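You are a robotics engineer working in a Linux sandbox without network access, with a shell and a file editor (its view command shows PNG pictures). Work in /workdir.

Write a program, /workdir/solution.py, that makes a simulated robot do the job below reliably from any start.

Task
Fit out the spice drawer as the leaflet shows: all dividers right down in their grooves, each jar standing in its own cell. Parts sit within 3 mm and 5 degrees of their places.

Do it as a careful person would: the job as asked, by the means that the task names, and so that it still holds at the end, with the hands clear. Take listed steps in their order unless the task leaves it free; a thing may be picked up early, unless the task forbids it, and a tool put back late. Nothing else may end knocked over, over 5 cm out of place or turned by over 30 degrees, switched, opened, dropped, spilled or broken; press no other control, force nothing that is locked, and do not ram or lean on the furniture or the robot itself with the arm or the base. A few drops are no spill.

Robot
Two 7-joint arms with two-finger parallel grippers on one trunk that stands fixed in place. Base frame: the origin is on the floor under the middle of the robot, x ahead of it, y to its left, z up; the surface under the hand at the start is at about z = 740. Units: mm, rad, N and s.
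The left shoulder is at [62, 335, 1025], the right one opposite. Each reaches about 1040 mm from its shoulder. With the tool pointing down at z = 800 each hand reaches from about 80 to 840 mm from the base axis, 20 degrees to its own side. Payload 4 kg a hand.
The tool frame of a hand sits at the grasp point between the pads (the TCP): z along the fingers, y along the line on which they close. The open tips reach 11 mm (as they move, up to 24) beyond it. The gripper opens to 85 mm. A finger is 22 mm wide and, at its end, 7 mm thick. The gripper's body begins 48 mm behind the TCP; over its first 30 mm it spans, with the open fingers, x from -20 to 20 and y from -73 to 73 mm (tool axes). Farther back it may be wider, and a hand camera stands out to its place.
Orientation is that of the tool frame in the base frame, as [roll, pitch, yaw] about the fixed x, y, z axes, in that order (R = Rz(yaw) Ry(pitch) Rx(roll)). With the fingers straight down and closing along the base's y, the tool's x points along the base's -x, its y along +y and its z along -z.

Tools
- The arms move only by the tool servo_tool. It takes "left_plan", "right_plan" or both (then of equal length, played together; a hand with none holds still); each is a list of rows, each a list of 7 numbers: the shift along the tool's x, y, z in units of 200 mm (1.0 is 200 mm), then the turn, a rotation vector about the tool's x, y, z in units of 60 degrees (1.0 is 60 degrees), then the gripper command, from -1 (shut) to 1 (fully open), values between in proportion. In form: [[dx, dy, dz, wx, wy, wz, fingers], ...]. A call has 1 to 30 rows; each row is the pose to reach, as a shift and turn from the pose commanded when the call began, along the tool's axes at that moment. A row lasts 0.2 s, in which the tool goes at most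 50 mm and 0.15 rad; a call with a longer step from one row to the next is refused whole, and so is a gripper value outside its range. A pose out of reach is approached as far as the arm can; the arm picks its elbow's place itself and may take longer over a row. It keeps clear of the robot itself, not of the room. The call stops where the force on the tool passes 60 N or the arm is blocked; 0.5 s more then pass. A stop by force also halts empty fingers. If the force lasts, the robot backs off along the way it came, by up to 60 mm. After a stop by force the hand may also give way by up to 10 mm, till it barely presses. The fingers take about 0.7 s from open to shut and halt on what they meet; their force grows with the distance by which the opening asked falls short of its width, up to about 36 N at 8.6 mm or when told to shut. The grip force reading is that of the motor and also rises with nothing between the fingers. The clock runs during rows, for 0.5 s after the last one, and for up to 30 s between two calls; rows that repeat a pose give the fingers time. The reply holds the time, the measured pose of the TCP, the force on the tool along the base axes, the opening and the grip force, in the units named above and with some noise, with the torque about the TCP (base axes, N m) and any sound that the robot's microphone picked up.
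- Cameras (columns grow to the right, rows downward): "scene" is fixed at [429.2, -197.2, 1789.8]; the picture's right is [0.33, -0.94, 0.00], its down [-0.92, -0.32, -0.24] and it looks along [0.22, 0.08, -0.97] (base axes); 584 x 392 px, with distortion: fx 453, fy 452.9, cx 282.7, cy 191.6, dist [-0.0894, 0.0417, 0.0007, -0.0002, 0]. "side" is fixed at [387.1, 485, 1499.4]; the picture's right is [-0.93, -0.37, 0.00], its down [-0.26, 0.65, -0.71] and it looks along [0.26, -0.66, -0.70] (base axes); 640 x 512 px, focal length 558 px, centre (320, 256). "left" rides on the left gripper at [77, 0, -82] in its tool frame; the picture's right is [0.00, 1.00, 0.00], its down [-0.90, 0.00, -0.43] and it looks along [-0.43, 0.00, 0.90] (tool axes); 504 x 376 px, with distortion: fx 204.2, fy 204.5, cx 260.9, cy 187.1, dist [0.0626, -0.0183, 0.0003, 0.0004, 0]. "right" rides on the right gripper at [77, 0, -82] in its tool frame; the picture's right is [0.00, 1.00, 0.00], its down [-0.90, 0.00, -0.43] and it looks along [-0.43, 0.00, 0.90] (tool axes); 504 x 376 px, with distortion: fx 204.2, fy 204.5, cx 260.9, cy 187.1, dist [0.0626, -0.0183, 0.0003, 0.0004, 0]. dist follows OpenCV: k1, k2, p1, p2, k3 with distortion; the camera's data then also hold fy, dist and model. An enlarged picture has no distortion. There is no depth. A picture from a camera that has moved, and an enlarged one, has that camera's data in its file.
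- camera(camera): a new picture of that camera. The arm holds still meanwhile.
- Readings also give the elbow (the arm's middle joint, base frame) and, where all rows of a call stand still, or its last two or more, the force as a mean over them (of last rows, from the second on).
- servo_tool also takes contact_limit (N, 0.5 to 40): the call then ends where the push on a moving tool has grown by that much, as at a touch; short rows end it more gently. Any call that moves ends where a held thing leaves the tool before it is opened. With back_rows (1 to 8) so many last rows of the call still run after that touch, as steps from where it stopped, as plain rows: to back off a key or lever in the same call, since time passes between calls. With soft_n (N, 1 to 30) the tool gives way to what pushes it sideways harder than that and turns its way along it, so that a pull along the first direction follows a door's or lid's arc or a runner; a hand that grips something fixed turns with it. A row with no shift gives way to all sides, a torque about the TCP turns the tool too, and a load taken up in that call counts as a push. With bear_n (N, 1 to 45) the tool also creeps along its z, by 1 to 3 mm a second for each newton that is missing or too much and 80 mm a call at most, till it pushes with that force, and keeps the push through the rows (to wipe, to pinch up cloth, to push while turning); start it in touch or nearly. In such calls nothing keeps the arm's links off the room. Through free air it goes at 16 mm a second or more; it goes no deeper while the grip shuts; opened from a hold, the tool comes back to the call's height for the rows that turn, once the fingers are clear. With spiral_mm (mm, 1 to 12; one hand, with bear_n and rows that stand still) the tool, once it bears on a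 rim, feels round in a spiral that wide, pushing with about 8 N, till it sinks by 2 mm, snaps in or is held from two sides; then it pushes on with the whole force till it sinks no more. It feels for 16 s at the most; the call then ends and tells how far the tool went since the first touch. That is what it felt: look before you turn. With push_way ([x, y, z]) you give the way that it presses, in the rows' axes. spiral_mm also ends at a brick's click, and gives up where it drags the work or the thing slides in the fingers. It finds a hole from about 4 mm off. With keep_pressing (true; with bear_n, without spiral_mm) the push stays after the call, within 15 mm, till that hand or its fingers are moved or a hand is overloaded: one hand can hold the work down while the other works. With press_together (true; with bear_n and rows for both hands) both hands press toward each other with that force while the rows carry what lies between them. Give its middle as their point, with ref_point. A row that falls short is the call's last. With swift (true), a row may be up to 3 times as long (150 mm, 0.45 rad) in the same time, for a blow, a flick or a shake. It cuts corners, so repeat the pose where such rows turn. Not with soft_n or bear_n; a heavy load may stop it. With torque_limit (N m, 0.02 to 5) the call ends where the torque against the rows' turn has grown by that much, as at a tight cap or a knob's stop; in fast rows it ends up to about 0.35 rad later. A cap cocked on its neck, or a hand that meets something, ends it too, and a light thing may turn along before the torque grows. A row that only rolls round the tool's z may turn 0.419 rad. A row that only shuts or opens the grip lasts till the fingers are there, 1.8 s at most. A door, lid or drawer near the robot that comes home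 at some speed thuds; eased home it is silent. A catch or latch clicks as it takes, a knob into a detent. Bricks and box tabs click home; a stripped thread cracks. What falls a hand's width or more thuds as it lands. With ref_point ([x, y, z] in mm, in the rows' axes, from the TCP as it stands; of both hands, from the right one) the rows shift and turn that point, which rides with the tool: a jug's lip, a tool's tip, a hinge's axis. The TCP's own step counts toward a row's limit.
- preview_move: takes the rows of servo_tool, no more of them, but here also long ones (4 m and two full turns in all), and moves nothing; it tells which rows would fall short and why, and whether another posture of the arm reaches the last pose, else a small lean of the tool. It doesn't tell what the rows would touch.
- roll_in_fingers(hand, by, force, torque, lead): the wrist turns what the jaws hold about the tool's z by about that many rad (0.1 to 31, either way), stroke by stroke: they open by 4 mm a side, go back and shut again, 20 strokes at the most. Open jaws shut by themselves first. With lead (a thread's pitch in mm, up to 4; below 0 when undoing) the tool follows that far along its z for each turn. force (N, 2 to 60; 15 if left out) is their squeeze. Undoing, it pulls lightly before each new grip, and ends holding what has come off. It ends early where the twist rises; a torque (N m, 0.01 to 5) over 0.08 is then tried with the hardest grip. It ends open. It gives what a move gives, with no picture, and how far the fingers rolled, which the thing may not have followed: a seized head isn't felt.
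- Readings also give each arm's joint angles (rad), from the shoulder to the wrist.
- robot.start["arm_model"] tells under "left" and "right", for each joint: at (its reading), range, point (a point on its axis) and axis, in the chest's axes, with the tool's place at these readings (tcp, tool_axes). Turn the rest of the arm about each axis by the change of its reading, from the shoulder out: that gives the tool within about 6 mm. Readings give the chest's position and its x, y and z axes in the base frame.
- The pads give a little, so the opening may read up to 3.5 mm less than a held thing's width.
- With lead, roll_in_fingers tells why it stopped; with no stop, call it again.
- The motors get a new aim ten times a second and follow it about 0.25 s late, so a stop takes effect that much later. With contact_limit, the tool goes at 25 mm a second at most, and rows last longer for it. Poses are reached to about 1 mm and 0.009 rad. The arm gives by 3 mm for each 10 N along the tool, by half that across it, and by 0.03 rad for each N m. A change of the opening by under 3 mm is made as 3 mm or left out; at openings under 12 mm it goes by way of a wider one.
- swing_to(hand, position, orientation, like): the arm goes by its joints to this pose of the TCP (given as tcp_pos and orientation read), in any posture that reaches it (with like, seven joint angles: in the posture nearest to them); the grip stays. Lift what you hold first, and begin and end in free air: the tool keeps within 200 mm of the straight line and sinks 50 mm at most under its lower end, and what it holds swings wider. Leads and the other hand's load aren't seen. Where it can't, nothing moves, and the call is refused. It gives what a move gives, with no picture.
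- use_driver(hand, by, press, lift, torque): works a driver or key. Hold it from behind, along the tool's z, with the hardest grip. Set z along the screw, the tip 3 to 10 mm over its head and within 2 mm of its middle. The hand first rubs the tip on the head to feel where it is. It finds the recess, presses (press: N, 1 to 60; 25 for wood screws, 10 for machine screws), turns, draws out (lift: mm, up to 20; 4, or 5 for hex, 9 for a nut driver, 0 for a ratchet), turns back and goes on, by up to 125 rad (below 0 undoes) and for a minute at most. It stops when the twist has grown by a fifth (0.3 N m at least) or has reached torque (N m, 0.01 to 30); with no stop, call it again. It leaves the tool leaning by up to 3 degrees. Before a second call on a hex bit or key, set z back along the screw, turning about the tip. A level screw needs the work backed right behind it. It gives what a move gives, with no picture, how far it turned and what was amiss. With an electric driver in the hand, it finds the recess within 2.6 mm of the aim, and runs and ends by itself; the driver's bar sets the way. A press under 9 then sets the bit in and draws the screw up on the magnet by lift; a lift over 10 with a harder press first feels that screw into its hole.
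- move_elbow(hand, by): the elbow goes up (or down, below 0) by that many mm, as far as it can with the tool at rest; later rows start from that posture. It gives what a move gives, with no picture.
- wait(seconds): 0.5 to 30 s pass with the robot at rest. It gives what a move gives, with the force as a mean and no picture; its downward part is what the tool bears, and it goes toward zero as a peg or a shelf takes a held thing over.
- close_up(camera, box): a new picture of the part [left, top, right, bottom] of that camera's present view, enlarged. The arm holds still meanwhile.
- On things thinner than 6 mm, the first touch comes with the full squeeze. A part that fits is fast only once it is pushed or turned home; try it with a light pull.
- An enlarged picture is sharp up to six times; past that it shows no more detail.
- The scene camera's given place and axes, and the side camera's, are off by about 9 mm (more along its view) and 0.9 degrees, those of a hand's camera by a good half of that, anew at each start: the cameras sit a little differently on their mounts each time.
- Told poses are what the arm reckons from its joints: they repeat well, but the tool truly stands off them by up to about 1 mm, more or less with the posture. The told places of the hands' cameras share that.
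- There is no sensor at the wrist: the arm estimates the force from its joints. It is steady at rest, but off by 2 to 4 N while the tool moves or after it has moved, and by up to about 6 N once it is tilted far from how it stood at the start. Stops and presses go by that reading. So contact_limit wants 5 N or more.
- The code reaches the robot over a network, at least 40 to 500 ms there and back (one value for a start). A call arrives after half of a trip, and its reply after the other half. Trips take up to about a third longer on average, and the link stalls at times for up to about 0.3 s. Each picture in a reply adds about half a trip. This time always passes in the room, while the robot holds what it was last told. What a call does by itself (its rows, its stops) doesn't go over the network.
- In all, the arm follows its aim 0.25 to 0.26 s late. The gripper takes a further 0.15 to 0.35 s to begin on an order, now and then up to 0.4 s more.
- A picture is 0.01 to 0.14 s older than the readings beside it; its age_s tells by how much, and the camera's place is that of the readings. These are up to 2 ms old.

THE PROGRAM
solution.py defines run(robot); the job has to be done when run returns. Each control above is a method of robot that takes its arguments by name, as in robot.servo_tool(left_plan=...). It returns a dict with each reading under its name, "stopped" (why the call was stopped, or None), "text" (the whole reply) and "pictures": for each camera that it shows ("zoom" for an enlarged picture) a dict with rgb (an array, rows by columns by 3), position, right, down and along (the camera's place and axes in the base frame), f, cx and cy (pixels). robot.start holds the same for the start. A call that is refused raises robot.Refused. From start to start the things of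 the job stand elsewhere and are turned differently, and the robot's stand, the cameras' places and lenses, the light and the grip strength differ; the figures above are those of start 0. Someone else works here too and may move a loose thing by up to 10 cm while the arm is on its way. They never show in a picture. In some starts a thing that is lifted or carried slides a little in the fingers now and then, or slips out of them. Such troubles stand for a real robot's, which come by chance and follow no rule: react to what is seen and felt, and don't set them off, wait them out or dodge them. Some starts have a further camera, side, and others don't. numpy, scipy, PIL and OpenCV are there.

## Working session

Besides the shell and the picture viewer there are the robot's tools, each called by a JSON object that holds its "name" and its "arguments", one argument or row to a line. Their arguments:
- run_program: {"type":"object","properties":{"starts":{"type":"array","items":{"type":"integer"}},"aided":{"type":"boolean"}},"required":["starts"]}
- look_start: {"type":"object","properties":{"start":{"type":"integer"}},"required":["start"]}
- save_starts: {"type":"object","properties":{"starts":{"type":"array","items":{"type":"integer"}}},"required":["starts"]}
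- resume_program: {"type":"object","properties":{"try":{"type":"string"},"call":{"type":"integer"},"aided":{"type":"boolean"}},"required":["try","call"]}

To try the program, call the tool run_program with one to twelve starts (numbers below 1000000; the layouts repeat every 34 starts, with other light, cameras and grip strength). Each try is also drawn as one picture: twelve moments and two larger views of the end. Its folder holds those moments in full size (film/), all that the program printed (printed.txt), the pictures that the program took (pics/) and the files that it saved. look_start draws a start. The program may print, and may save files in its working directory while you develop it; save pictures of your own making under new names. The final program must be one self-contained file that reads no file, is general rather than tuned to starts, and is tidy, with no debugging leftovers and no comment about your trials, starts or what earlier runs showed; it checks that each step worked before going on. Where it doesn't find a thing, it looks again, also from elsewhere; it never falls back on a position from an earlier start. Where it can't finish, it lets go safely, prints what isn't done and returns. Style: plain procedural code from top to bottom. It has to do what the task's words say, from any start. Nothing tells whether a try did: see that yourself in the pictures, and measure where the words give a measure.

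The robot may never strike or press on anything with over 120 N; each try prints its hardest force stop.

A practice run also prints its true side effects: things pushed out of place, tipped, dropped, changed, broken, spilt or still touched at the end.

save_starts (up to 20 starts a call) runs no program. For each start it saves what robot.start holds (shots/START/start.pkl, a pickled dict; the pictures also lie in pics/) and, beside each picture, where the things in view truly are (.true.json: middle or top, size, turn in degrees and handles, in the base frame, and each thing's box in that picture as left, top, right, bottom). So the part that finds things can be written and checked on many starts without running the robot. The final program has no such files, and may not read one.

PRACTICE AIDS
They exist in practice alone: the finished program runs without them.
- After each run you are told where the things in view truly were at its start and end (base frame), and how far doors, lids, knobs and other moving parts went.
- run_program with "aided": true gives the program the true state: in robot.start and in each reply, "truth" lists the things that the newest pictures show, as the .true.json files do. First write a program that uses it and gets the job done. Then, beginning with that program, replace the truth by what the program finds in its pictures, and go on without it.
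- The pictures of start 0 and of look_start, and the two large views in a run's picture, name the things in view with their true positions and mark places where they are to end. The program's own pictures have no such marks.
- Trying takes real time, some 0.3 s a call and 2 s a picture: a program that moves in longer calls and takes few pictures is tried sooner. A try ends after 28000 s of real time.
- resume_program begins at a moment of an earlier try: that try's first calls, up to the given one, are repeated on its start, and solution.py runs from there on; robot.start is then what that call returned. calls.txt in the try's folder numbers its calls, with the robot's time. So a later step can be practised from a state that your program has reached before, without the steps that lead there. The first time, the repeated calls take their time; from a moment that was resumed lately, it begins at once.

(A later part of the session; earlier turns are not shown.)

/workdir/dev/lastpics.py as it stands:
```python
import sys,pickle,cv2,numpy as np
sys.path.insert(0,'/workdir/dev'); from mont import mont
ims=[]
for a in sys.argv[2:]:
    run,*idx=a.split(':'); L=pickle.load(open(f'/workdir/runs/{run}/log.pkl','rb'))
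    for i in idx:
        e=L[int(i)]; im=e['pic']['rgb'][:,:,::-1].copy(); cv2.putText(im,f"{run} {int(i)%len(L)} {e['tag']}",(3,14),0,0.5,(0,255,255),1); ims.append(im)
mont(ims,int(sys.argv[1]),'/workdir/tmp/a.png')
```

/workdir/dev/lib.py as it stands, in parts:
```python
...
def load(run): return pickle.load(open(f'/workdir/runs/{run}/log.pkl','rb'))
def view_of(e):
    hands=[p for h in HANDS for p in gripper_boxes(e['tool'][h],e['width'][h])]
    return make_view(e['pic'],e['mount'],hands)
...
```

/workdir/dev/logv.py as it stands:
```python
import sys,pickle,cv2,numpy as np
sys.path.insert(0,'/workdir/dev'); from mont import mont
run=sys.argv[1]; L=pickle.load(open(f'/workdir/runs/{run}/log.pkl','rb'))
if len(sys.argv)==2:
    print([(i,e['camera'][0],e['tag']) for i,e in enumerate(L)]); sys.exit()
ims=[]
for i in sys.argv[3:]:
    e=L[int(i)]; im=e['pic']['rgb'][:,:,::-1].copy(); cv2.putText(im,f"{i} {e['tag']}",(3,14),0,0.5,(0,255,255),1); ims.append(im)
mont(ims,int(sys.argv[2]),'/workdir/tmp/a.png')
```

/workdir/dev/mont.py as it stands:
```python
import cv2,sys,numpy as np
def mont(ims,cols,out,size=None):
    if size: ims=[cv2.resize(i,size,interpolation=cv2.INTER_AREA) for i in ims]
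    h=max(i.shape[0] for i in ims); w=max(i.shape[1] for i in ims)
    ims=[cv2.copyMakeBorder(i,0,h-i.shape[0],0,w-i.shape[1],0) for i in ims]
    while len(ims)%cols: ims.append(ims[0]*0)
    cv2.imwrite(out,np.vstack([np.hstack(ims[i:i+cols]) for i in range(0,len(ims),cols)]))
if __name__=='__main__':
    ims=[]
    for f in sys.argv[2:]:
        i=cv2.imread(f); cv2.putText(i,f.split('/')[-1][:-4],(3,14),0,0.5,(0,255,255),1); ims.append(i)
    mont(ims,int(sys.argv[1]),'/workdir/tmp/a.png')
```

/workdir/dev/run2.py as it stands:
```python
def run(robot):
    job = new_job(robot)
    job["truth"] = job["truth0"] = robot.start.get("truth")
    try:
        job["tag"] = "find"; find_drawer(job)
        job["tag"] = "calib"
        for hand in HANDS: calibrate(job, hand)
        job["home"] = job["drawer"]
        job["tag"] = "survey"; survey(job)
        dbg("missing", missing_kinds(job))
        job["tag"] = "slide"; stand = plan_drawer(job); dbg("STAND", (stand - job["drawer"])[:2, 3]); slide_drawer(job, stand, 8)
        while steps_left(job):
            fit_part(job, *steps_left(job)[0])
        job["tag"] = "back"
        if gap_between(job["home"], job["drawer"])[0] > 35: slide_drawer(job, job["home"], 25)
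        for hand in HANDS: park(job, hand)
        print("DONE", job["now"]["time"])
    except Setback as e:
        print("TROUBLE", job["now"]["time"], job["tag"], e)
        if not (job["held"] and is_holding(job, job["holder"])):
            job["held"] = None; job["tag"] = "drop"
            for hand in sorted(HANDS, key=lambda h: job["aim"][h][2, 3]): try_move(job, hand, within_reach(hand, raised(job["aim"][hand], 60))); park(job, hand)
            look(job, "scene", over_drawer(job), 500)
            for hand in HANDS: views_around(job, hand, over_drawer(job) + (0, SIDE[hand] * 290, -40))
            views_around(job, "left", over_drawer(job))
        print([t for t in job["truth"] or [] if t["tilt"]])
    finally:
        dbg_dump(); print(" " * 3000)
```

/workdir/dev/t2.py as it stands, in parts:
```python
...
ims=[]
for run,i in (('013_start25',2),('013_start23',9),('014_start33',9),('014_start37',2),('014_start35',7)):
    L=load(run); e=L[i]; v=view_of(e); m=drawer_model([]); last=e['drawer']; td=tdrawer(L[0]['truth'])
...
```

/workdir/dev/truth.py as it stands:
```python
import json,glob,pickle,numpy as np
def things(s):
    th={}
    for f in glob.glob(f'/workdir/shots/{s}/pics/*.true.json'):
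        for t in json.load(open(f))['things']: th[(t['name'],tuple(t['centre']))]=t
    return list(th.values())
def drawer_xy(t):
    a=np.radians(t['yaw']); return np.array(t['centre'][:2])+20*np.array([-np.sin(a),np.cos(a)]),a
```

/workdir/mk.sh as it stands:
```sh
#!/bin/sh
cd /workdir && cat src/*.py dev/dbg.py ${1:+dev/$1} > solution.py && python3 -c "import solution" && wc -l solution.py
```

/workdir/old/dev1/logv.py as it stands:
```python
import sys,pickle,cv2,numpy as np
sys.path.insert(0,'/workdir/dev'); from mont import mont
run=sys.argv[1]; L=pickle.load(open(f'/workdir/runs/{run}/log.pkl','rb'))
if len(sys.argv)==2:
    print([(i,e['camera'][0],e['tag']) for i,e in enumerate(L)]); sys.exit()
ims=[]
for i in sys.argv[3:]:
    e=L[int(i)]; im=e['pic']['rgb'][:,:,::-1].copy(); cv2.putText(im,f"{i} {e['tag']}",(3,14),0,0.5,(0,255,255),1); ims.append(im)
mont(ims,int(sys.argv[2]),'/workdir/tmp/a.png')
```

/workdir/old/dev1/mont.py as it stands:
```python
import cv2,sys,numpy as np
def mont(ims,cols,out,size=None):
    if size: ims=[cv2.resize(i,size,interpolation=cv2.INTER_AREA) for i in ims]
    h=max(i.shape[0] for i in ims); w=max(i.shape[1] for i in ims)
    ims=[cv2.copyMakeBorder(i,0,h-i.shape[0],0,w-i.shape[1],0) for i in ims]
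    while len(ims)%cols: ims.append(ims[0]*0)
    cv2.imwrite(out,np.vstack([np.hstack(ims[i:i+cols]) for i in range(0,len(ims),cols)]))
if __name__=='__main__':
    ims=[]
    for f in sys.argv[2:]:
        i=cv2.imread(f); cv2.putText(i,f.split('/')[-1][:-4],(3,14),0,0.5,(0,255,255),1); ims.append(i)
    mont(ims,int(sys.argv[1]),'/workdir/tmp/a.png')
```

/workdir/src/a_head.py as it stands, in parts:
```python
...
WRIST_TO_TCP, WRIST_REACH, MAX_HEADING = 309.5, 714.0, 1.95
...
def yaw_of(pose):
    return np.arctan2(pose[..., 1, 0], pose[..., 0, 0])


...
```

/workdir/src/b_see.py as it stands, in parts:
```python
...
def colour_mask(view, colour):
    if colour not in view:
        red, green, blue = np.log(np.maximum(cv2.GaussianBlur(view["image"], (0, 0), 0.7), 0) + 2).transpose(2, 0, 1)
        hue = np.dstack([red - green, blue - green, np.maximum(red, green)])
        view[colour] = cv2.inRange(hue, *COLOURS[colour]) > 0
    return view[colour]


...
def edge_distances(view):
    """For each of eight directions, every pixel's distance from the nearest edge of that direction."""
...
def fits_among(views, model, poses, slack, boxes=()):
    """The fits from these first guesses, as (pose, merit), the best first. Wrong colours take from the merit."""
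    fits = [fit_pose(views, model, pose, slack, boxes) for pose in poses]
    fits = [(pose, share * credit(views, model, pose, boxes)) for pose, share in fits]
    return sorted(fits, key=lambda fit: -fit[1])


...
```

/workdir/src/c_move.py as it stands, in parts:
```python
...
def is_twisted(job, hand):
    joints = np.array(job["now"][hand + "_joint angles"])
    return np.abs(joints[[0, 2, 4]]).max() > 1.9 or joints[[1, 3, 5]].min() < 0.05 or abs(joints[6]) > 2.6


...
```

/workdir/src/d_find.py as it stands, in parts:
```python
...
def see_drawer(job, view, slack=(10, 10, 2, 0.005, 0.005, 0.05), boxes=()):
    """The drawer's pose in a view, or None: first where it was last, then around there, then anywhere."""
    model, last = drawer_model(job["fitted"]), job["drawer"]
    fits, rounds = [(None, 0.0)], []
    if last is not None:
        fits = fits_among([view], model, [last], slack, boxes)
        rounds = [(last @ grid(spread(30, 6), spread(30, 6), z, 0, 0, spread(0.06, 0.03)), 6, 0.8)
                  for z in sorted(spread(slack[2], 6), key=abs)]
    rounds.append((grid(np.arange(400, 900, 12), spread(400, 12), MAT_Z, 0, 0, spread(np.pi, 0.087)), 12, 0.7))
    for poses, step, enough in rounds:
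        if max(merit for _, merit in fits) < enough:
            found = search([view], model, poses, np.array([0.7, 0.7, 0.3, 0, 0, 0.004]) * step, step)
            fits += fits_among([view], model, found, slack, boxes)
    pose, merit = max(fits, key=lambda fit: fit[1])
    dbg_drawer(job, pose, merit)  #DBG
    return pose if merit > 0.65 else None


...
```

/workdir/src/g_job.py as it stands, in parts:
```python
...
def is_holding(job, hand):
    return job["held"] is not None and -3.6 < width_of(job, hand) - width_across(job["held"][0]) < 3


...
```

```bash
cd /workdir && python3 - <<'E'
import sys; sys.path.insert(0,'dev'); from ed import *
sub('src/d_find.py','''    pose, merit = max(fits, key=lambda fit: fit[1])
    dbg_drawer''','''    pose, merit = fits_among([view], model, [max(fits, key=lambda fit: fit[1])[0]], slack, boxes)[0]
    dbg_drawer''')
sub('src/d_find.py','fits, rounds = [(None, 0.0)], []','fits, rounds = [], []')
sub('src/d_find.py','if max(merit for _, merit in fits) < enough:','if all(merit < enough for _, merit in fits):')
sub('src/c_move.py','''    return np.abs(joints[[0, 2, 4]]).max() > 1.9 or joints[[1, 3, 5]].min() < 0.05 or abs(joints[6]) > 2.6
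''','''    return (np.abs(joints[[0, 2, 4]]).max() > 1.9 or joints[[1, 3, 5]].min() < 0.05
            or abs(yaw_of(job["aim"][hand])) > MAX_HEADING + 0.5)
''')
sub('dev/run2.py','''        if not (job["held"] and is_holding(job, job["holder"])):''','''        if job["held"] and not is_holding(job, job["holder"]):''')
E
./mk.sh run2.py
```

```text
1308 solution.py
```

{"name": "run_program", "arguments": {
  "starts": [30,31,32,33,34,36,38,39],
  "aided": true
}}

```text
start 30: the program ran to its end; ended at 393 s after 196 calls; force stops 0; side effects: none; picture: runs/015_start30/film.png
truly, at the start (base frame, mm): spice drawer middle [584.0, -147.0, 800.0], turned -89.0 degrees; long divider middle [574.0, 53.0, 782.0], turned 1.0 degrees; long divider middle [573.0, 96.0, 782.0], turned 1.0 degrees; long divider middle [572.0, 139.0, 782.0], turned 1.0 degrees; short divider middle [584.0, -347.0, 782.0], turned 1.0 degrees; short divider middle [585.0, -390.0, 782.0], turned 1.0 degrees; short divider middle [586.0, -433.0, 782.0], turned 1.0 degrees; short divider middle [587.0, -476.0, 782.0], turned 1.0 degrees; chili jar middle [667.0, 219.0, 799.0], turned -179.0 degrees; mustard jar middle [598.0, 192.0, 799.0], turned 27.0 degrees; parsley jar middle [532.0, 204.0, 799.0], turned -85.0 degrees; pepper jar middle [456.0, 202.0, 799.0], turned -73.0 degrees; spice drawer kit board middle [579.0, -147.0, 754.0], turned -89.0 degrees
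truly, at the end (base frame, mm): spice drawer middle [584.0, -147.0, 800.0], turned -89.0 degrees; long divider middle [605.0, -146.0, 794.0], turned -89.0 degrees; long divider middle [659.0, -144.0, 794.0], turned -89.0 degrees; long divider middle [550.0, -148.0, 794.0], turned -89.0 degrees; short divider middle [602.0, -65.0, 794.0], turned 1.0 degrees; short divider middle [608.0, -118.0, 828.0], turned -1.0 degrees; short divider middle [586.0, -433.0, 782.0], turned 1.0 degrees; short divider middle [587.0, -476.0, 782.0], turned 1.0 degrees; chili jar middle [667.0, 219.0, 799.0], turned -179.0 degrees; mustard jar middle [598.0, 192.0, 799.0], turned 27.0 degrees; parsley jar middle [532.0, 204.0, 799.0], turned -85.0 degrees; pepper jar middle [456.0, 202.0, 799.0], turned -73.0 degrees; spice drawer kit board middle [579.0, -147.0, 754.0], turned -89.0 degrees; spice drawer leaflet middle [889.0, -109.0, 873.0], turned -84.0 degrees

start 31: the program ran to its end; ended at 559 s after 297 calls; force stops 0; side effects: none; picture: runs/015_start31/film.png
truly, at the start (base frame, mm): spice drawer middle [645.0, -93.0, 800.0], turned -89.0 degrees; long divider middle [635.0, 107.0, 782.0], turned 1.0 degrees; long divider middle [634.0, 150.0, 782.0], turned 1.0 degrees; long divider middle [633.0, 193.0, 782.0], turned 1.0 degrees; short divider middle [644.0, -293.0, 782.0], turned 1.0 degrees; short divider middle [645.0, -336.0, 782.0], turned 1.0 degrees; short divider middle [646.0, -379.0, 782.0], turned 1.0 degrees; short divider middle [647.0, -422.0, 782.0], turned 1.0 degrees; chili jar middle [745.0, 262.0, 799.0], turned -109.0 degrees; mustard jar middle [678.0, 252.0, 799.0], turned -73.0 degrees; parsley jar middle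 [593.0, 258.0, 799.0], turned -85.0 degrees; pepper jar middle [518.0, 257.0, 799.0], turned -73.0 degrees; spice drawer kit board middle [640.0, -93.0, 754.0], turned -89.0 degrees
truly, at the end (base frame, mm): spice drawer middle [645.0, -93.0, 800.0], turned -89.0 degrees; long divider middle [718.0, -91.0, 794.0], turned -89.0 degrees; long divider middle [664.0, -92.0, 794.0], turned -89.0 degrees; long divider middle [610.0, -93.0, 794.0], turned -89.0 degrees; short divider middle [663.0, -12.0, 794.0], turned 1.0 degrees; short divider middle [664.0, -65.0, 794.0], turned 1.0 degrees; short divider middle [665.0, -119.0, 794.0], turned 1.0 degrees; short divider middle [666.0, -173.0, 794.0], turned 1.0 degrees; chili jar middle [743.0, 15.0, 811.0], turned -106.0 degrees; mustard jar middle [646.0, 171.0, 776.0], turned 72.0 degrees; parsley jar middle [594.0, 258.0, 799.0], turned -85.0 degrees; pepper jar middle [518.0, 257.0, 799.0], turned -73.0 degrees; spice drawer kit board middle [640.0, -93.0, 754.0], turned -89.0 degrees; spice drawer leaflet middle [959.0, -50.0, 873.0], turned -93.0 degrees

start 32: the program ran to its end; ended at 512 s after 246 calls; force stops 0; side effects: spice chili is still touched; picture: runs/015_start32/film.png
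truly, at the start (base frame, mm): spice drawer middle [603.0, -78.0, 800.0], turned -90.0 degrees; long divider middle [597.0, 122.0, 782.0], turned 0.0 degrees; long divider middle [596.0, 165.0, 782.0], turned 0.0 degrees; long divider middle [596.0, 208.0, 782.0], turned 0.0 degrees; short divider middle [600.0, -278.0, 782.0], turned 0.0 degrees; short divider middle [600.0, -321.0, 782.0], turned 0.0 degrees; short divider middle [600.0, -364.0, 782.0], turned 0.0 degrees; short divider middle [601.0, -407.0, 782.0], turned 0.0 degrees; chili jar middle [709.0, 275.0, 799.0], turned -110.0 degrees; mustard jar middle [632.0, 292.0, 799.0], turned -113.0 degrees; parsley jar middle [557.0, 274.0, 799.0], turned -86.0 degrees; pepper jar middle [481.0, 273.0, 799.0], turned -74.0 degrees; spice drawer kit board middle [598.0, -78.0, 754.0], turned -90.0 degrees
truly, at the end (base frame, mm): spice drawer middle [603.0, -78.0, 800.0], turned -90.0 degrees; long divider middle [623.0, -77.0, 794.0], turned -90.0 degrees; long divider middle [677.0, -77.0, 794.0], turned -90.0 degrees; long divider middle [569.0, -78.0, 794.0], turned -90.0 degrees; short divider middle [623.0, -104.0, 794.0], turned 0.0 degrees; short divider middle [623.0, 4.0, 794.0], turned 0.0 degrees; short divider middle [623.0, -50.0, 794.0], turned 0.0 degrees; short divider middle [623.0, -158.0, 794.0], turned 0.0 degrees; chili jar middle [705.0, 30.0, 913.0], turned -65.0 degrees; mustard jar middle [632.0, 292.0, 799.0], turned -113.0 degrees; parsley jar middle [557.0, 274.0, 799.0], turned -86.0 degrees; pepper jar middle [481.0, 273.0, 799.0], turned -74.0 degrees; spice drawer kit board middle [598.0, -78.0, 754.0], turned -90.0 degrees; spice drawer leaflet middle [894.0, -126.0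, 873.0], turned -94.0 degrees

start 33: the program ran to its end; ended at 534 s after 254 calls; force stops 0; side effects: spice chili is still touched; picture: runs/015_start33/film.png
truly, at the start (base frame, mm): spice drawer middle [688.0, -66.0, 800.0], turned -173.0 degrees; long divider middle [692.0, 130.0, 782.0], turned 3.0 degrees; long divider middle [690.0, 173.0, 782.0], turned 3.0 degrees; long divider middle [687.0, 216.0, 782.0], turned 3.0 degrees; short divider middle [713.0, -269.0, 782.0], turned 3.0 degrees; short divider middle [715.0, -312.0, 782.0], turned 3.0 degrees; short divider middle [717.0, -355.0, 782.0], turned 3.0 degrees; short divider middle [720.0, -398.0, 782.0], turned 3.0 degrees; chili jar middle [798.0, 288.0, 799.0], turned -107.0 degrees; mustard jar middle [722.0, 284.0, 799.0], turned -95.0 degrees; parsley jar middle [646.0, 280.0, 799.0], turned -83.0 degrees; pepper jar middle [570.0, 276.0, 799.0], turned -71.0 degrees; spice drawer kit board middle [702.0, -69.0, 754.0], turned -87.0 degrees
truly, at the end (base frame, mm): spice drawer middle [647.0, -72.0, 800.0], turned -174.0 degrees; long divider middle [649.0, -92.0, 794.0], turned 6.0 degrees; long divider middle [654.0, -146.0, 794.0], turned 6.0 degrees; long divider middle [643.0, -38.0, 794.0], turned 6.0 degrees; short divider middle [729.0, -84.0, 794.0], turned 96.0 degrees; short divider middle [676.0, -89.0, 794.0], turned 96.0 degrees; short divider middle [621.0, -94.0, 794.0], turned 96.0 degrees; short divider middle [568.0, -100.0, 794.0], turned 96.0 degrees; chili jar middle [767.0, -165.0, 916.0], turned -129.0 degrees; mustard jar middle [722.0, 284.0, 799.0], turned -95.0 degrees; parsley jar middle [646.0, 280.0, 799.0], turned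 -83.0 degrees; pepper jar middle [570.0, 276.0, 799.0], turned -71.0 degrees; spice drawer kit board middle [702.0, -70.0, 754.0], turned -87.0 degrees; spice drawer leaflet middle [1022.0, -56.0, 873.0], turned -88.0 degrees

start 34: the program ran to its end; ended at 567 s after 343 calls; force stops 0; side effects: none; picture: runs/015_start34/film.png
truly, at the start (base frame, mm): spice drawer middle [608.0, -152.0, 800.0], turned -2.0 degrees; long divider middle [638.0, 37.0, 782.0], turned 3.0 degrees; long divider middle [636.0, 80.0, 782.0], turned 3.0 degrees; long divider middle [634.0, 123.0, 782.0], turned 3.0 degrees; short divider middle [658.0, -363.0, 782.0], turned 3.0 degrees; short divider middle [660.0, -406.0, 782.0], turned 3.0 degrees; short divider middle [662.0, -449.0, 782.0], turned 3.0 degrees; short divider middle [664.0, -492.0, 782.0], turned 3.0 degrees; chili jar middle [745.0, 194.0, 799.0], turned -107.0 degrees; mustard jar middle [669.0, 190.0, 799.0], turned -95.0 degrees; parsley jar middle [593.0, 187.0, 799.0], turned -83.0 degrees; pepper jar middle [505.0, 164.0, 799.0], turned 113.0 degrees; spice drawer kit board middle [648.0, -163.0, 754.0], turned -87.0 degrees
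truly, at the end (base frame, mm): spice drawer middle [608.0, -152.0, 800.0], turned -2.0 degrees; long divider middle [608.0, -132.0, 794.0], turned -2.0 degrees; long divider middle [610.0, -78.0, 794.0], turned -2.0 degrees; long divider middle [607.0, -186.0, 794.0], turned -2.0 degrees; short divider middle [527.0, -129.0, 794.0], turned 88.0 degrees; short divider middle [581.0, -131.0, 794.0], turned 88.0 degrees; short divider middle [635.0, -133.0, 794.0], turned 88.0 degrees; short divider middle [689.0, -134.0, 794.0], turned 88.0 degrees; chili jar middle [503.0, -50.0, 811.0], turned -122.0 degrees; mustard jar middle [556.0, -49.0, 811.0], turned -118.0 degrees; parsley jar middle [611.0, -52.0, 811.0], turned -95.0 degrees; pepper jar middle [665.0, -53.0, 811.0], turned 109.0 degrees

start 36: the program ran to its end; ended at 631 s after 344 calls; force stops 0; side effects: none; picture: runs/015_start36/film.png
truly, at the start (base frame, mm): spice drawer middle [670.0, -91.0, 800.0], turned -79.0 degrees; long divider middle [638.0, 112.0, 782.0], turned -1.0 degrees; long divider middle [639.0, 155.0, 782.0], turned -1.0 degrees; long divider middle [639.0, 198.0, 782.0], turned -1.0 degrees; short divider middle [632.0, -288.0, 782.0], turned -1.0 degrees; short divider middle [631.0, -331.0, 782.0], turned -1.0 degrees; short divider middle [631.0, -374.0, 782.0], turned -1.0 degrees; short divider middle [630.0, -417.0, 782.0], turned -1.0 degrees; chili jar middle [754.0, 262.0, 799.0], turned -111.0 degrees; mustard jar middle [678.0, 263.0, 799.0], turned -99.0 degrees; parsley jar middle [602.0, 264.0, 799.0], turned -87.0 degrees; pepper jar middle [519.0, 246.0, 799.0], turned -8.0 degrees; spice drawer kit board middle [635.0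, -88.0, 754.0], turned -91.0 degrees
truly, at the end (base frame, mm): spice drawer middle [671.0, -90.0, 800.0], turned -79.0 degrees; long divider middle [637.0, -97.0, 794.0], turned -79.0 degrees; long divider middle [690.0, -87.0, 794.0], turned -79.0 degrees; long divider middle [743.0, -77.0, 794.0], turned -79.0 degrees; short divider middle [705.0, -166.0, 794.0], turned 11.0 degrees; short divider middle [676.0, -7.0, 794.0], turned 11.0 degrees; short divider middle [685.0, -60.0, 794.0], turned 11.0 degrees; short divider middle [695.0, -113.0, 794.0], turned 11.0 degrees; chili jar middle [750.0, 35.0, 811.0], turned -115.0 degrees; mustard jar middle [760.0, -16.0, 811.0], turned -152.0 degrees; parsley jar middle [772.0, -71.0, 811.0], turned -135.0 degrees; pepper jar middle [780.0, -124.0, 811.0], turned -58.0 degrees

start 38: the program ran to its end; ended at 668 s after 387 calls; force stops 0; side effects: none; picture: runs/015_start38/film.png
truly, at the start (base frame, mm): spice drawer middle [708.0, -153.0, 800.0], turned 96.0 degrees; long divider middle [738.0, 30.0, 782.0], turned 3.0 degrees; long divider middle [736.0, 73.0, 782.0], turned 3.0 degrees; long divider middle [734.0, 116.0, 782.0], turned 3.0 degrees; short divider middle [759.0, -370.0, 782.0], turned 3.0 degrees; short divider middle [762.0, -412.0, 782.0], turned 3.0 degrees; short divider middle [764.0, -455.0, 782.0], turned 3.0 degrees; short divider middle [766.0, -498.0, 782.0], turned 3.0 degrees; chili jar middle [844.0, 188.0, 799.0], turned -107.0 degrees; mustard jar middle [753.0, 200.0, 799.0], turned -89.0 degrees; parsley jar middle [692.0, 180.0, 799.0], turned -83.0 degrees; pepper jar middle [617.0, 176.0, 799.0], turned -71.0 degrees
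truly, at the end (base frame, mm): spice drawer middle [703.0, -157.0, 800.0], turned 96.0 degrees; long divider middle [683.0, -159.0, 794.0], turned -84.0 degrees; long divider middle [630.0, -165.0, 794.0], turned -84.0 degrees; long divider middle [737.0, -154.0, 794.0], turned -84.0 degrees; short divider middle [691.0, -240.0, 794.0], turned 5.0 degrees; short divider middle [686.0, -186.0, 794.0], turned 5.0 degrees; short divider middle [681.0, -133.0, 794.0], turned 6.0 degrees; short divider middle [676.0, -78.0, 794.0], turned 6.0 degrees; chili jar middle [614.0, -275.0, 811.0], turned -149.0 degrees; mustard jar middle [609.0, -221.0, 811.0], turned -141.0 degrees; parsley jar middle [602.0, -167.0, 811.0], turned -138.0 degrees; pepper jar middle [597.0, -114.0, 811.0], turned -124.0 degrees

start 39: the program ran to its end; ended at 304 s after 117 calls; force stops 0; side effects: none; picture: runs/015_start39/film.png
truly, at the start (base frame, mm): spice drawer middle [538.0, -30.0, 800.0], turned -93.0 degrees; long divider middle [582.0, 171.0, 782.0], turned 3.0 degrees; long divider middle [580.0, 214.0, 782.0], turned 3.0 degrees; long divider middle [577.0, 257.0, 782.0], turned 3.0 degrees; short divider middle [605.0, -229.0, 782.0], turned 3.0 degrees; short divider middle [608.0, -272.0, 782.0], turned 3.0 degrees; short divider middle [610.0, -314.0, 782.0], turned 3.0 degrees; short divider middle [613.0, -357.0, 782.0], turned 3.0 degrees; chili jar middle [687.0, 329.0, 799.0], turned -107.0 degrees; mustard jar middle [611.0, 325.0, 799.0], turned -95.0 degrees; parsley jar middle [535.0, 320.0, 799.0], turned -83.0 degrees; pepper jar middle [464.0, 296.0, 799.0], turned 138.0 degrees; spice drawer kit board middle [594.0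, -29.0, 754.0], turned -87.0 degrees
truly, at the end (base frame, mm): spice drawer middle [538.0, -30.0, 800.0], turned -93.0 degrees; long divider middle [530.0, -8.0, 803.0], turned -72.0 degrees; long divider middle [612.0, -33.0, 794.0], turned -93.0 degrees; long divider middle [577.0, 257.0, 782.0], turned 3.0 degrees; short divider middle [605.0, -229.0, 782.0], turned 3.0 degrees; short divider middle [608.0, -272.0, 782.0], turned 3.0 degrees; short divider middle [610.0, -314.0, 782.0], turned 3.0 degrees; short divider middle [613.0, -357.0, 782.0], turned 3.0 degrees; chili jar middle [687.0, 329.0, 799.0], turned -107.0 degrees; mustard jar middle [611.0, 325.0, 799.0], turned -95.0 degrees; parsley jar middle [535.0, 320.0, 799.0], turned -83.0 degrees; pepper jar middle [464.0, 296.0, 799.0], turned 138.0 degrees; spice drawer kit board middle [594.0, -29.0, 754.0], turned -87.0 degrees
```

```bash
cd /workdir; for s in 30 31 32 33 39; do echo "== $s"; grep -v "^ *$" runs/015_start$s/printed.txt | grep -v "^   pic" | grep -B5 -m1 TROUBLE | sed 's/, /,/g' | cut -c1-230; tail -3 runs/015_start$s/printed.txt | grep name | cut -c1-400; done; grep -c swing runs/015*/printed.txt; grep -h "REFUSED" runs/015*/printed.txt | wc -l; grep -E "INHAND|CHANGED" runs/015*/printed.txt | cut -c1-170 | head -20
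```

```text
== 30
   !INHAND short divider [4.3,-8.5,-24.1] tilt 14
  drawer 0.89 vs last [0.0,-1.3,-1.5,0.0,0.0,-0.2] vs true [-0.2,-0.1,-1.7,0.0,0.0,0.5]
  held short change [2.8,-1.5,-7.8,0.2,5.4,0.0] 0.32 0.5 true [5.6,-7.1,-15.9] tilt 14
   mv r 314.9 [624.1,-117.7,901.5] hlc [2,25,0] err [0.3,-0.3,0.3] [1,-3,-3] F [0.4,-0.4,0.7] w 0.0 q [0.7,0.6,0.3,1.7,-0.0,0.5,-0.4]  stopped in row 3 (right hand): the held thing left the tool; the comma 
   !CHANGED short divider [608.0,-118.0,828.0] yaw -1.0 tilt 90 [820.0,835.0] from [609.0,-127.0,872.0]
TROUBLE 314.9 held short the right hand did not get through its move (stopped in row 3 (right hand): the held thing left the tool; the commanded pose is now the measured one)
[{'name': 'long divider', 'centre': [550.0, -148.0, 794.0], 'size': [270.0, 6.0, 56.0], 'yaw': -89.0, 'tilt': 1, 'foot_top_z': [766.0, 822.0]}, {'name': 'short divider', 'centre': [608.0, -118.0, 828.0], 'size': [216.0, 6.0, 56.0], 'yaw': -1.0, 'tilt': 90, 'foot_top_z': [820.0, 835.0]}]
== 31
   mv l 470.8 [671.9,252.7,849.5] hlc [1,24,0] err [0.1,-0.3,-1.2] [-2,-4,4] F [-0.6,0.1,0.2] w 55.1 q [0.1,0.7,-0.1,1.7,0.3,0.4,-0.4] 10  
   mv l 473.2 [672.2,253.4,850.0] hlc [1,25,-1] err [0.4,0.4,-0.7] [-9,1,0] F [-1.9,0.1,-0.7] w 42.9 q [0.1,0.7,-0.1,1.7,0.3,0.4,-0.4]   
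   mv l 474.5 [671.8,253.0,875.0] hlc [1,25,-1] err [0.0,-0.0,-0.7] [-9,1,0] F [-1.9,0.9,0.2] w 42.9 q [0.1,0.6,-0.1,1.6,0.3,0.4,-0.4]   
   mv l 477.4 [713.1,87.1,964.4] hlc [-34,25,0] err [-29.0,118.1,0.1] [175,1,-391] F [-1.5,0.4,1.0] w 0.0 q [0.1,0.7,-0.4,1.2,0.2,0.8,0.1]  stopped in row 11 (left hand): the held thing left the tool; the comma {'heard': 'thud'}
   !CHANGED mustard jar [645.0,167.0,776.0] yaw 72.0 tilt 90 [745.0,807.0] from [678.0,252.0,799.0]
TROUBLE 477.4 held mustard the left hand did not get through its move (stopped in row 11 (left hand): the held thing left the tool; the commanded pose is now the measured one)
[{'name': 'mustard jar', 'centre': [646.0, 171.0, 776.0], 'size': [44.0, 44.0, 90.0], 'yaw': 72.0, 'tilt': 90, 'foot_top_z': [746.0, 806.0]}]
== 32
   mv l 503.3 [705.1,274.2,843.2] hlc [1,25,0] err [0.0,-0.6,-0.6] [2,5,1] F [-1.4,1.1,2.3] w 54.7 q [0.1,0.7,-0.1,1.6,0.3,0.4,-0.4] 10  
   mv l 506.1 [705.5,274.7,843.3] hlc [1,25,0] err [0.4,-0.1,-0.5] [3,3,0] F [-1.3,1.0,1.9] w 43.9 q [0.1,0.7,-0.1,1.6,0.3,0.4,-0.4]   
   mv l 507.5 [704.8,274.4,868.6] hlc [1,25,0] err [-0.3,-0.4,-0.2] [1,3,0] F [-0.9,0.2,-1.5] w 43.9 q [0.0,0.7,-0.1,1.5,0.3,0.5,-0.4]   
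   mv l 511.1 [702.1,26.9,956.8] hlc [46,25,0] err [0.5,-1.0,-1.6] [7,6,-3] F [-1.8,0.3,-0.2] w 43.9 q [0.7,1.1,0.2,0.5,0.3,1.5,-1.4]   
  drawer 0.38 vs last [-1.1,13.7,-1.0,0.1,0.0,-0.3] vs true [-1.7,15.1,-0.9,0.1,0.0,0.1]
TROUBLE 511.1 held chili the drawer is not where it was
== 33
   mv l 524.8 [789.1,288.5,846.4] hlc [-2,34,0] err [-0.5,0.5,-0.6] [1,-3,2] F [0.1,1.5,2.5] w 54.7 q [0.0,0.8,-0.1,1.4,0.2,0.3,-0.2] 10  
   mv l 527.0 [789.1,288.7,847.3] hlc [-2,34,0] err [-0.5,0.7,0.3] [5,-3,-5] F [-1.8,0.8,3.4] w 42.7 q [0.0,0.8,-0.1,1.4,0.2,0.3,-0.2]   
   mv l 528.5 [788.8,288.3,872.2] hlc [-2,34,0] err [-0.8,0.3,0.2] [4,-3,-5] F [0.1,-0.1,0.9] w 42.7 q [0.0,0.8,-0.1,1.4,0.2,0.3,-0.2]   
   mv l 533.5 [758.4,-161.3,963.8] hlc [-24,35,0] err [1.1,0.1,0.5] [2,7,-5] F [0.0,0.9,1.5] w 42.7 q [0.6,1.1,-0.1,0.6,0.3,0.9,-0.3]   
  drawer 0.33 vs last [-228.9,29.9,0.4,-0.5,-0.7,-91.1] vs true [-229.0,34.7,-0.2,-0.5,-0.7,-91.6]
TROUBLE 533.5 held chili the drawer is not where it was
[{'name': 'chili jar', 'centre': [767.0, -165.0, 916.0], 'size': [44.0, 44.0, 90.0], 'yaw': -129.0, 'tilt': 1, 'foot_top_z': [871.0, 961.0]}]
== 39
   mv l 210.5 [576.3,170.1,807.8] hlc [3,20,0] err [-0.5,-0.2,-0.1] [-3,-1,0] F [-0.4,0.1,0.6] w 5.9 q [0.4,0.7,0.0,1.9,0.4,0.3,-0.8]   
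   mv l 211.9 [576.5,170.0,833.3] hlc [3,20,0] err [-0.3,-0.3,0.4] [-3,-1,2] F [-0.9,0.3,0.0] w 5.9 q [0.4,0.6,-0.0,1.8,0.4,0.4,-0.8]   
   !INHAND long divider [2.2,-0.2,-24.5] tilt 0
   mv l 215.9 [559.4,-11.6,923.8] hlc [-85,20,0] err [2.4,15.3,1.0] [45,2,-126] F [1.4,1.4,2.0] w 0.0 q [0.0,0.8,-0.8,1.3,0.4,1.0,0.7]  stopped in row 17 (left hand): the held thing left the tool; the comma 
   !CHANGED long divider [530.0,-8.0,803.0] yaw -72.0 tilt 95 [766.0,841.0] from [612.0,-33.0,794.0]
TROUBLE 215.9 held long the left hand did not get through its move (stopped in row 17 (left hand): the held thing left the tool; the commanded pose is now the measured one)
[{'name': 'long divider', 'centre': [530.0, -8.0, 803.0], 'size': [270.0, 6.0, 56.0], 'yaw': -72.0, 'tilt': 95, 'foot_top_z': [766.0, 841.0]}]
runs/015_start30/printed.txt:7
runs/015_start31/printed.txt:5
runs/015_start32/printed.txt:5
runs/015_start33/printed.txt:3
runs/015_start34/printed.txt:5
runs/015_start36/printed.txt:3
runs/015_start38/printed.txt:3
runs/015_start39/printed.txt:7
0
runs/015_start30/printed.txt:   !INHAND short divider [4.3, 0.2, -24.9] tilt 0
runs/015_start30/printed.txt:   !INHAND short divider [4.3, -8.5, -24.1] tilt 14
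runs/015_start30/printed.txt:   !INHAND short divider [4.3, -8.5, -24.1] tilt 14
runs/015_start30/printed.txt:   !INHAND short divider [4.3, -8.5, -24.1] tilt 14
runs/015_start30/printed.txt:   !CHANGED short divider [608.0, -118.0, 828.0] yaw -1.0 tilt 90 [820.0, 835.0] from [609.0, -127.0, 872.0]
runs/015_start31/printed.txt:   !INHAND long divider [2.5, -0.3, -3.2] tilt 0
runs/015_start31/printed.txt:   !INHAND long divider [2.5, -1.3, -2.2] tilt 0
runs/015_start31/printed.txt:   !INHAND long divider [2.5, -1.3, -2.2] tilt 0
runs/015_start31/printed.txt:   !INHAND short divider [2.6, -0.3, -15.2] tilt 1
runs/015_start31/printed.txt:   !INHAND short divider [2.7, 0.0, -16.1] tilt 1
runs/015_start31/printed.txt:   !INHAND short divider [2.7, 0.0, -16.1] tilt 1
runs/015_start31/printed.txt:   !INHAND short divider [2.7, 0.0, -16.1] tilt 1
runs/015_start31/printed.txt:   !CHANGED mustard jar [645.0, 167.0, 776.0] yaw 72.0 tilt 90 [745.0, 807.0] from [678.0, 252.0, 799.0]
runs/015_start31/printed.txt:   !CHANGED mustard jar [646.0, 171.0, 776.0] yaw 72.0 tilt 90 [746.0, 806.0] from [645.0, 167.0, 776.0]
runs/015_start32/printed.txt:   !INHAND long divider [-2.6, -0.0, 2.7] tilt 0
runs/015_start32/printed.txt:   !INHAND long divider [-2.6, -0.0, 2.7] tilt 0
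runs/015_start33/printed.txt:   !CHANGED spice drawer [647.0, -72.0, 800.0] yaw -174.0 tilt 0 [754.0, 846.0] from [688.0, -66.0, 800.0]
runs/015_start33/printed.txt:   !INHAND long divider [-0.9, 0.6, 3.9] tilt 0
runs/015_start33/printed.txt:   !INHAND long divider [-1.2, -0.2, 4.2] tilt 0
runs/015_start33/printed.txt:   !INHAND long divider [-1.1, 0.8, 4.2] tilt 0
```

```bash
cd /workdir && grep -v "^ *$" runs/015_start30/printed.txt | grep -v "^   pic" | grep -B5 -A4 -m1 "INHAND" | sed 's/, /,/g' | cut -c1-160; echo; grep -v "^ *$" runs/015_start31/printed.txt | grep -v "^   pic" | grep -B4 -A6 -m1 "INHAND short" | sed 's/, /,/g' | cut -c1-160; grep -h -E "INHAND" runs/01[0-4]*/printed.txt | sort | uniq -c | awk '{print $3,$5,$6,$7,$9}' | tr '\n' ';' | cut -c1-1500; python3 dev/logv.py 015_start30 | tr -d "'" | tail -c 330; python3 dev/lastpics.py 3 015_start30:-12:-11:-1 015_start31:-7 015_start32:-1 015_start33:-1
```

```text
   mv r 303.9 [609.2,-389.6,852.7] hlc [2,19,0] err [0.6,-0.2,-1.0] [2,-10,-1] F [0.3,0.4,0.7] w 17.2 q [-0.1,0.6,0.1,1.8,-0.3,0.4,0.4]   
  close short [585.4,-390.1,810.3,-0.0,-0.0,1.6] 1.0 true [-0.4,0.1,-0.3] tilt 0
   mv r 306.4 [608.3,-389.2,808.9] hlc [2,19,0] err [-0.2,0.2,-0.2] [3,-10,-2] F [0.3,-0.7,0.3] w 17.2 q [-0.1,0.7,0.0,1.8,-0.3,0.3,0.4] 10  
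   mv r 308.1 [608.3,-389.2,809.0] hlc [2,19,0] err [-0.2,0.2,-0.1] [2,-9,-1] F [1.1,-0.8,1.1] w 6.0 q [-0.1,0.7,0.0,1.8,-0.3,0.3,0.4]   
   mv r 309.3 [608.1,-389.7,833.4] hlc [2,19,0] err [-0.4,-0.3,-0.7] [2,-10,-1] F [0.7,-1.0,0.8] w 6.0 q [-0.1,0.6,0.1,1.8,-0.3,0.4,0.4]   
   !INHAND short divider [4.3,0.2,-24.9] tilt 0
   mv r 312.4 [627.5,-118.0,922.8] hlc [2,20,0] err [0.0,0.6,0.1] [2,-3,-2] F [0.7,-0.2,-0.6] w 6.0 q [0.6,0.6,0.3,1.5,-0.1,0.7,-0.3]   
   !INHAND short divider [4.3,-8.5,-24.1] tilt 14
   !INHAND short divider [4.3,-8.5,-24.1] tilt 14
  drawer 0.95 vs last [0.4,-0.1,0.1,0.1,-0.2,-0.0] vs true [0.0,1.3,-0.2,0.1,-0.2,0.7]

  close short [647.2,-422.0,808.7,-0.0,0.1,1.3] 1.0 true [-0.2,0.0,1.3] tilt 0
   mv r 380.5 [670.5,-422.5,807.8] hlc [1,20,0] err [0.2,-1.0,0.3] [3,-2,2] F [-1.6,1.2,0.8] w 17.0 q [0.3,1.0,0.9,1.6,-1.2,0.8,1.1] 10  
   mv r 382.4 [670.6,-422.2,808.0] hlc [1,20,0] err [0.3,-0.7,0.5] [3,-1,2] F [-1.8,2.5,1.3] w 5.9 q [0.3,1.0,0.9,1.6,-1.2,0.8,1.1]   
   mv r 383.7 [670.8,-421.4,833.5] hlc [1,20,0] err [0.5,0.1,1.0] [3,-1,2] F [-1.7,1.5,-2.3] w 5.9 q [0.4,0.9,1.0,1.6,-1.2,0.9,1.1]   
   !INHAND short divider [2.6,-0.3,-15.2] tilt 1
   mv r 386.8 [690.8,-173.7,924.4] hlc [1,20,0] err [-0.0,-0.5,1.1] [3,-3,2] F [-0.9,1.3,-1.2] w 5.9 q [0.8,0.9,1.2,1.4,-1.0,1.1,0.4]   
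   !INHAND short divider [2.7,0.0,-16.1] tilt 1
   !INHAND short divider [2.7,0.0,-16.1] tilt 1
  drawer 0.99 vs last [-0.0,-0.1,0.9,0.1,-0.4,-0.1] vs true [0.1,0.5,-0.4,0.1,-0.4,0.3]
   !INHAND short divider [2.7,0.0,-16.1] tilt 1
  drawer 0.94 vs last [-0.3,-0.1,-0.4,-0.0,0.0,0.1] vs true [-0.7,0.3,-0.8,-0.0,0.0,0.3]
chili [-0.8, -3.6, 0.6] 0;chili [-1.1, -2.8, -1.9] 1;chili [-1.3, -1.8, 3.3] 0;chili [-1.3, -3.5, -0.1] 0;chili [-1.4, 1.6, -3.3] 0;chili [-1.5, 1.8, -3.6] 0;chili [-1.7, 1.2, -3.4] 0;chili [-2.3, -3.3, -2.4] 0;chili [-2.5, -3.0, -1.4] 1;chili [-2.9, 0.0, -2.2] 3;chili [-3.2, -2.1, -1.8] 1;chili [-3.4, -1.0, -0.1] 0;chili [-4.0, -1.3, -0.6] 1;chili [-4.0, -1.3, 0.4] 1;chili [-4.1, -1.4, 2.9] 0;chili [-4.2, -1.4, 1.9] 0;chili [-4.3, -0.3, 0.4] 1;chili [-4.4, -1.6, 0.3] 0;chili [-4.7, -0.7, 0.7] 2;long [-0.4, -0.5, -18.4] 1;long [-0.8, -0.4, -3.7] 0;long [-1.5, -0.6, -1.8] 0;long [-3.0, -0.5, 2.7] 0;long [-3.7, 3.2, 2.2] 0;long [-3.7, 3.2, 3.2] 0;long [0.4, 2.4, 2.8] 0;long [0.8, 0.3, -6.4] 0;long [1.0, -0.1, -5.5] 0;long [1.1, -0.1, -5.4] 0;long [1.2, -0.2, -6.1] 0;long [1.2, 0.1, -5.6] 0;long [1.2, 0.6, -6.0] 0;long [1.3, -0.4, -6.0] 0;long [1.3, 0.0, 3.2] 0;long [1.3, 0.2, -6.6] 0;long [1.3, 2.9, 1.9] 0;long [1.4, 0.1, -6.3] 0;long [1.6, -0.4, 2.0] 1;long [1.6, 0.0, 3.1] 0;long [1.9, -0.1, 1.5] 0;long [1.9, -0.4, 1.1] 0;long [2.1, -0.2, 0.7] 0;long [2.2, -0.6, 1.4] 0;long [2.3, 0.0, 0.0] 0;long [2.3, 0.4, 2.7] 0;long [2.3, 0.5, 0.4] 1;long [2.3, 0.6, 0.6] 0;long [2.6, -0.2, 0.7] 0;long [2.8, 0.6, 0.0] 0;long [2.9, 0.6, 0.8] 1;long [2.9, 0.8, 0.2] 0;long [3.3, 1.5, -0.6] 0;mustard [-0.3, -4.2, 2.2] 2;mustard [-0.6, -3.2, 2.2] 2;mustard [-0.8, -4.0, 2.1] 2;mustard [-1.0, -3.0, 3.2] 2;mustard [-1.3, -3.0, 3.9] 2;mustard [-1.6, -4.1, 2.9] 2;mustard [-1.7, -2.2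, 2.2] 2;mustard [-
d short), (53, r, held short), (54, l, held short), (55, r, after short), (56, l, after short), (57, r, pick short), (58, r, pick short), (59, r, held short), (60, l, held short), (61, s, drop), (62, l, drop), (63, l, drop), (64, l, drop), (65, r, drop), (66, r, drop), (67, r, drop), (68, l, drop), (69, l, drop), (70, l, drop)]
```

View /workdir/tmp/a.png

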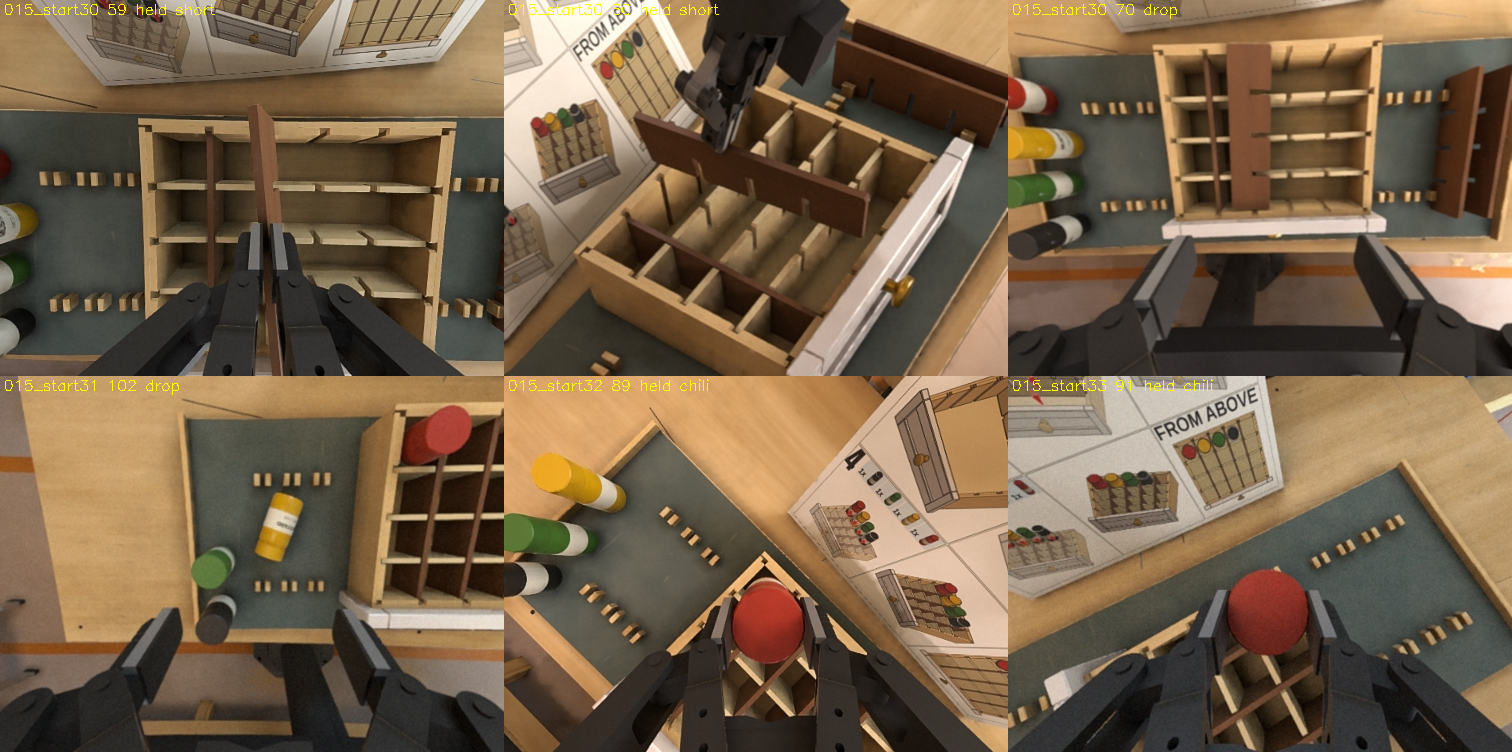

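```bash
cd /workdir/dev && cat > t3.py <<'E'
from lib import *
ims=[]
for run,kind,idx in (('014_start37','long',(-3,-1)),('015_start39','long',(-3,-1)),('015_start30','short',(-3,-1))):
    L=load(run)
    for i in idx:
        v=view_of(L[i]); im=np.clip(v['image'],0,255).astype(np.uint8)[:,:,::-1].copy()
        m=colour_mask(v,kind); im2=im//2; im2[m]=(0,255,0) ; im2[edge_distances(v).min(0)==0]=(0,0,255)
        ims+= [cv2.resize(x,None,fx=0.75,fy=0.75,interpolation=cv2.INTER_AREA) for x in (im,im2)]
mont(ims,4,'/workdir/tmp/a.png')
E
python3 t3.py
```

```text
(no output)
```

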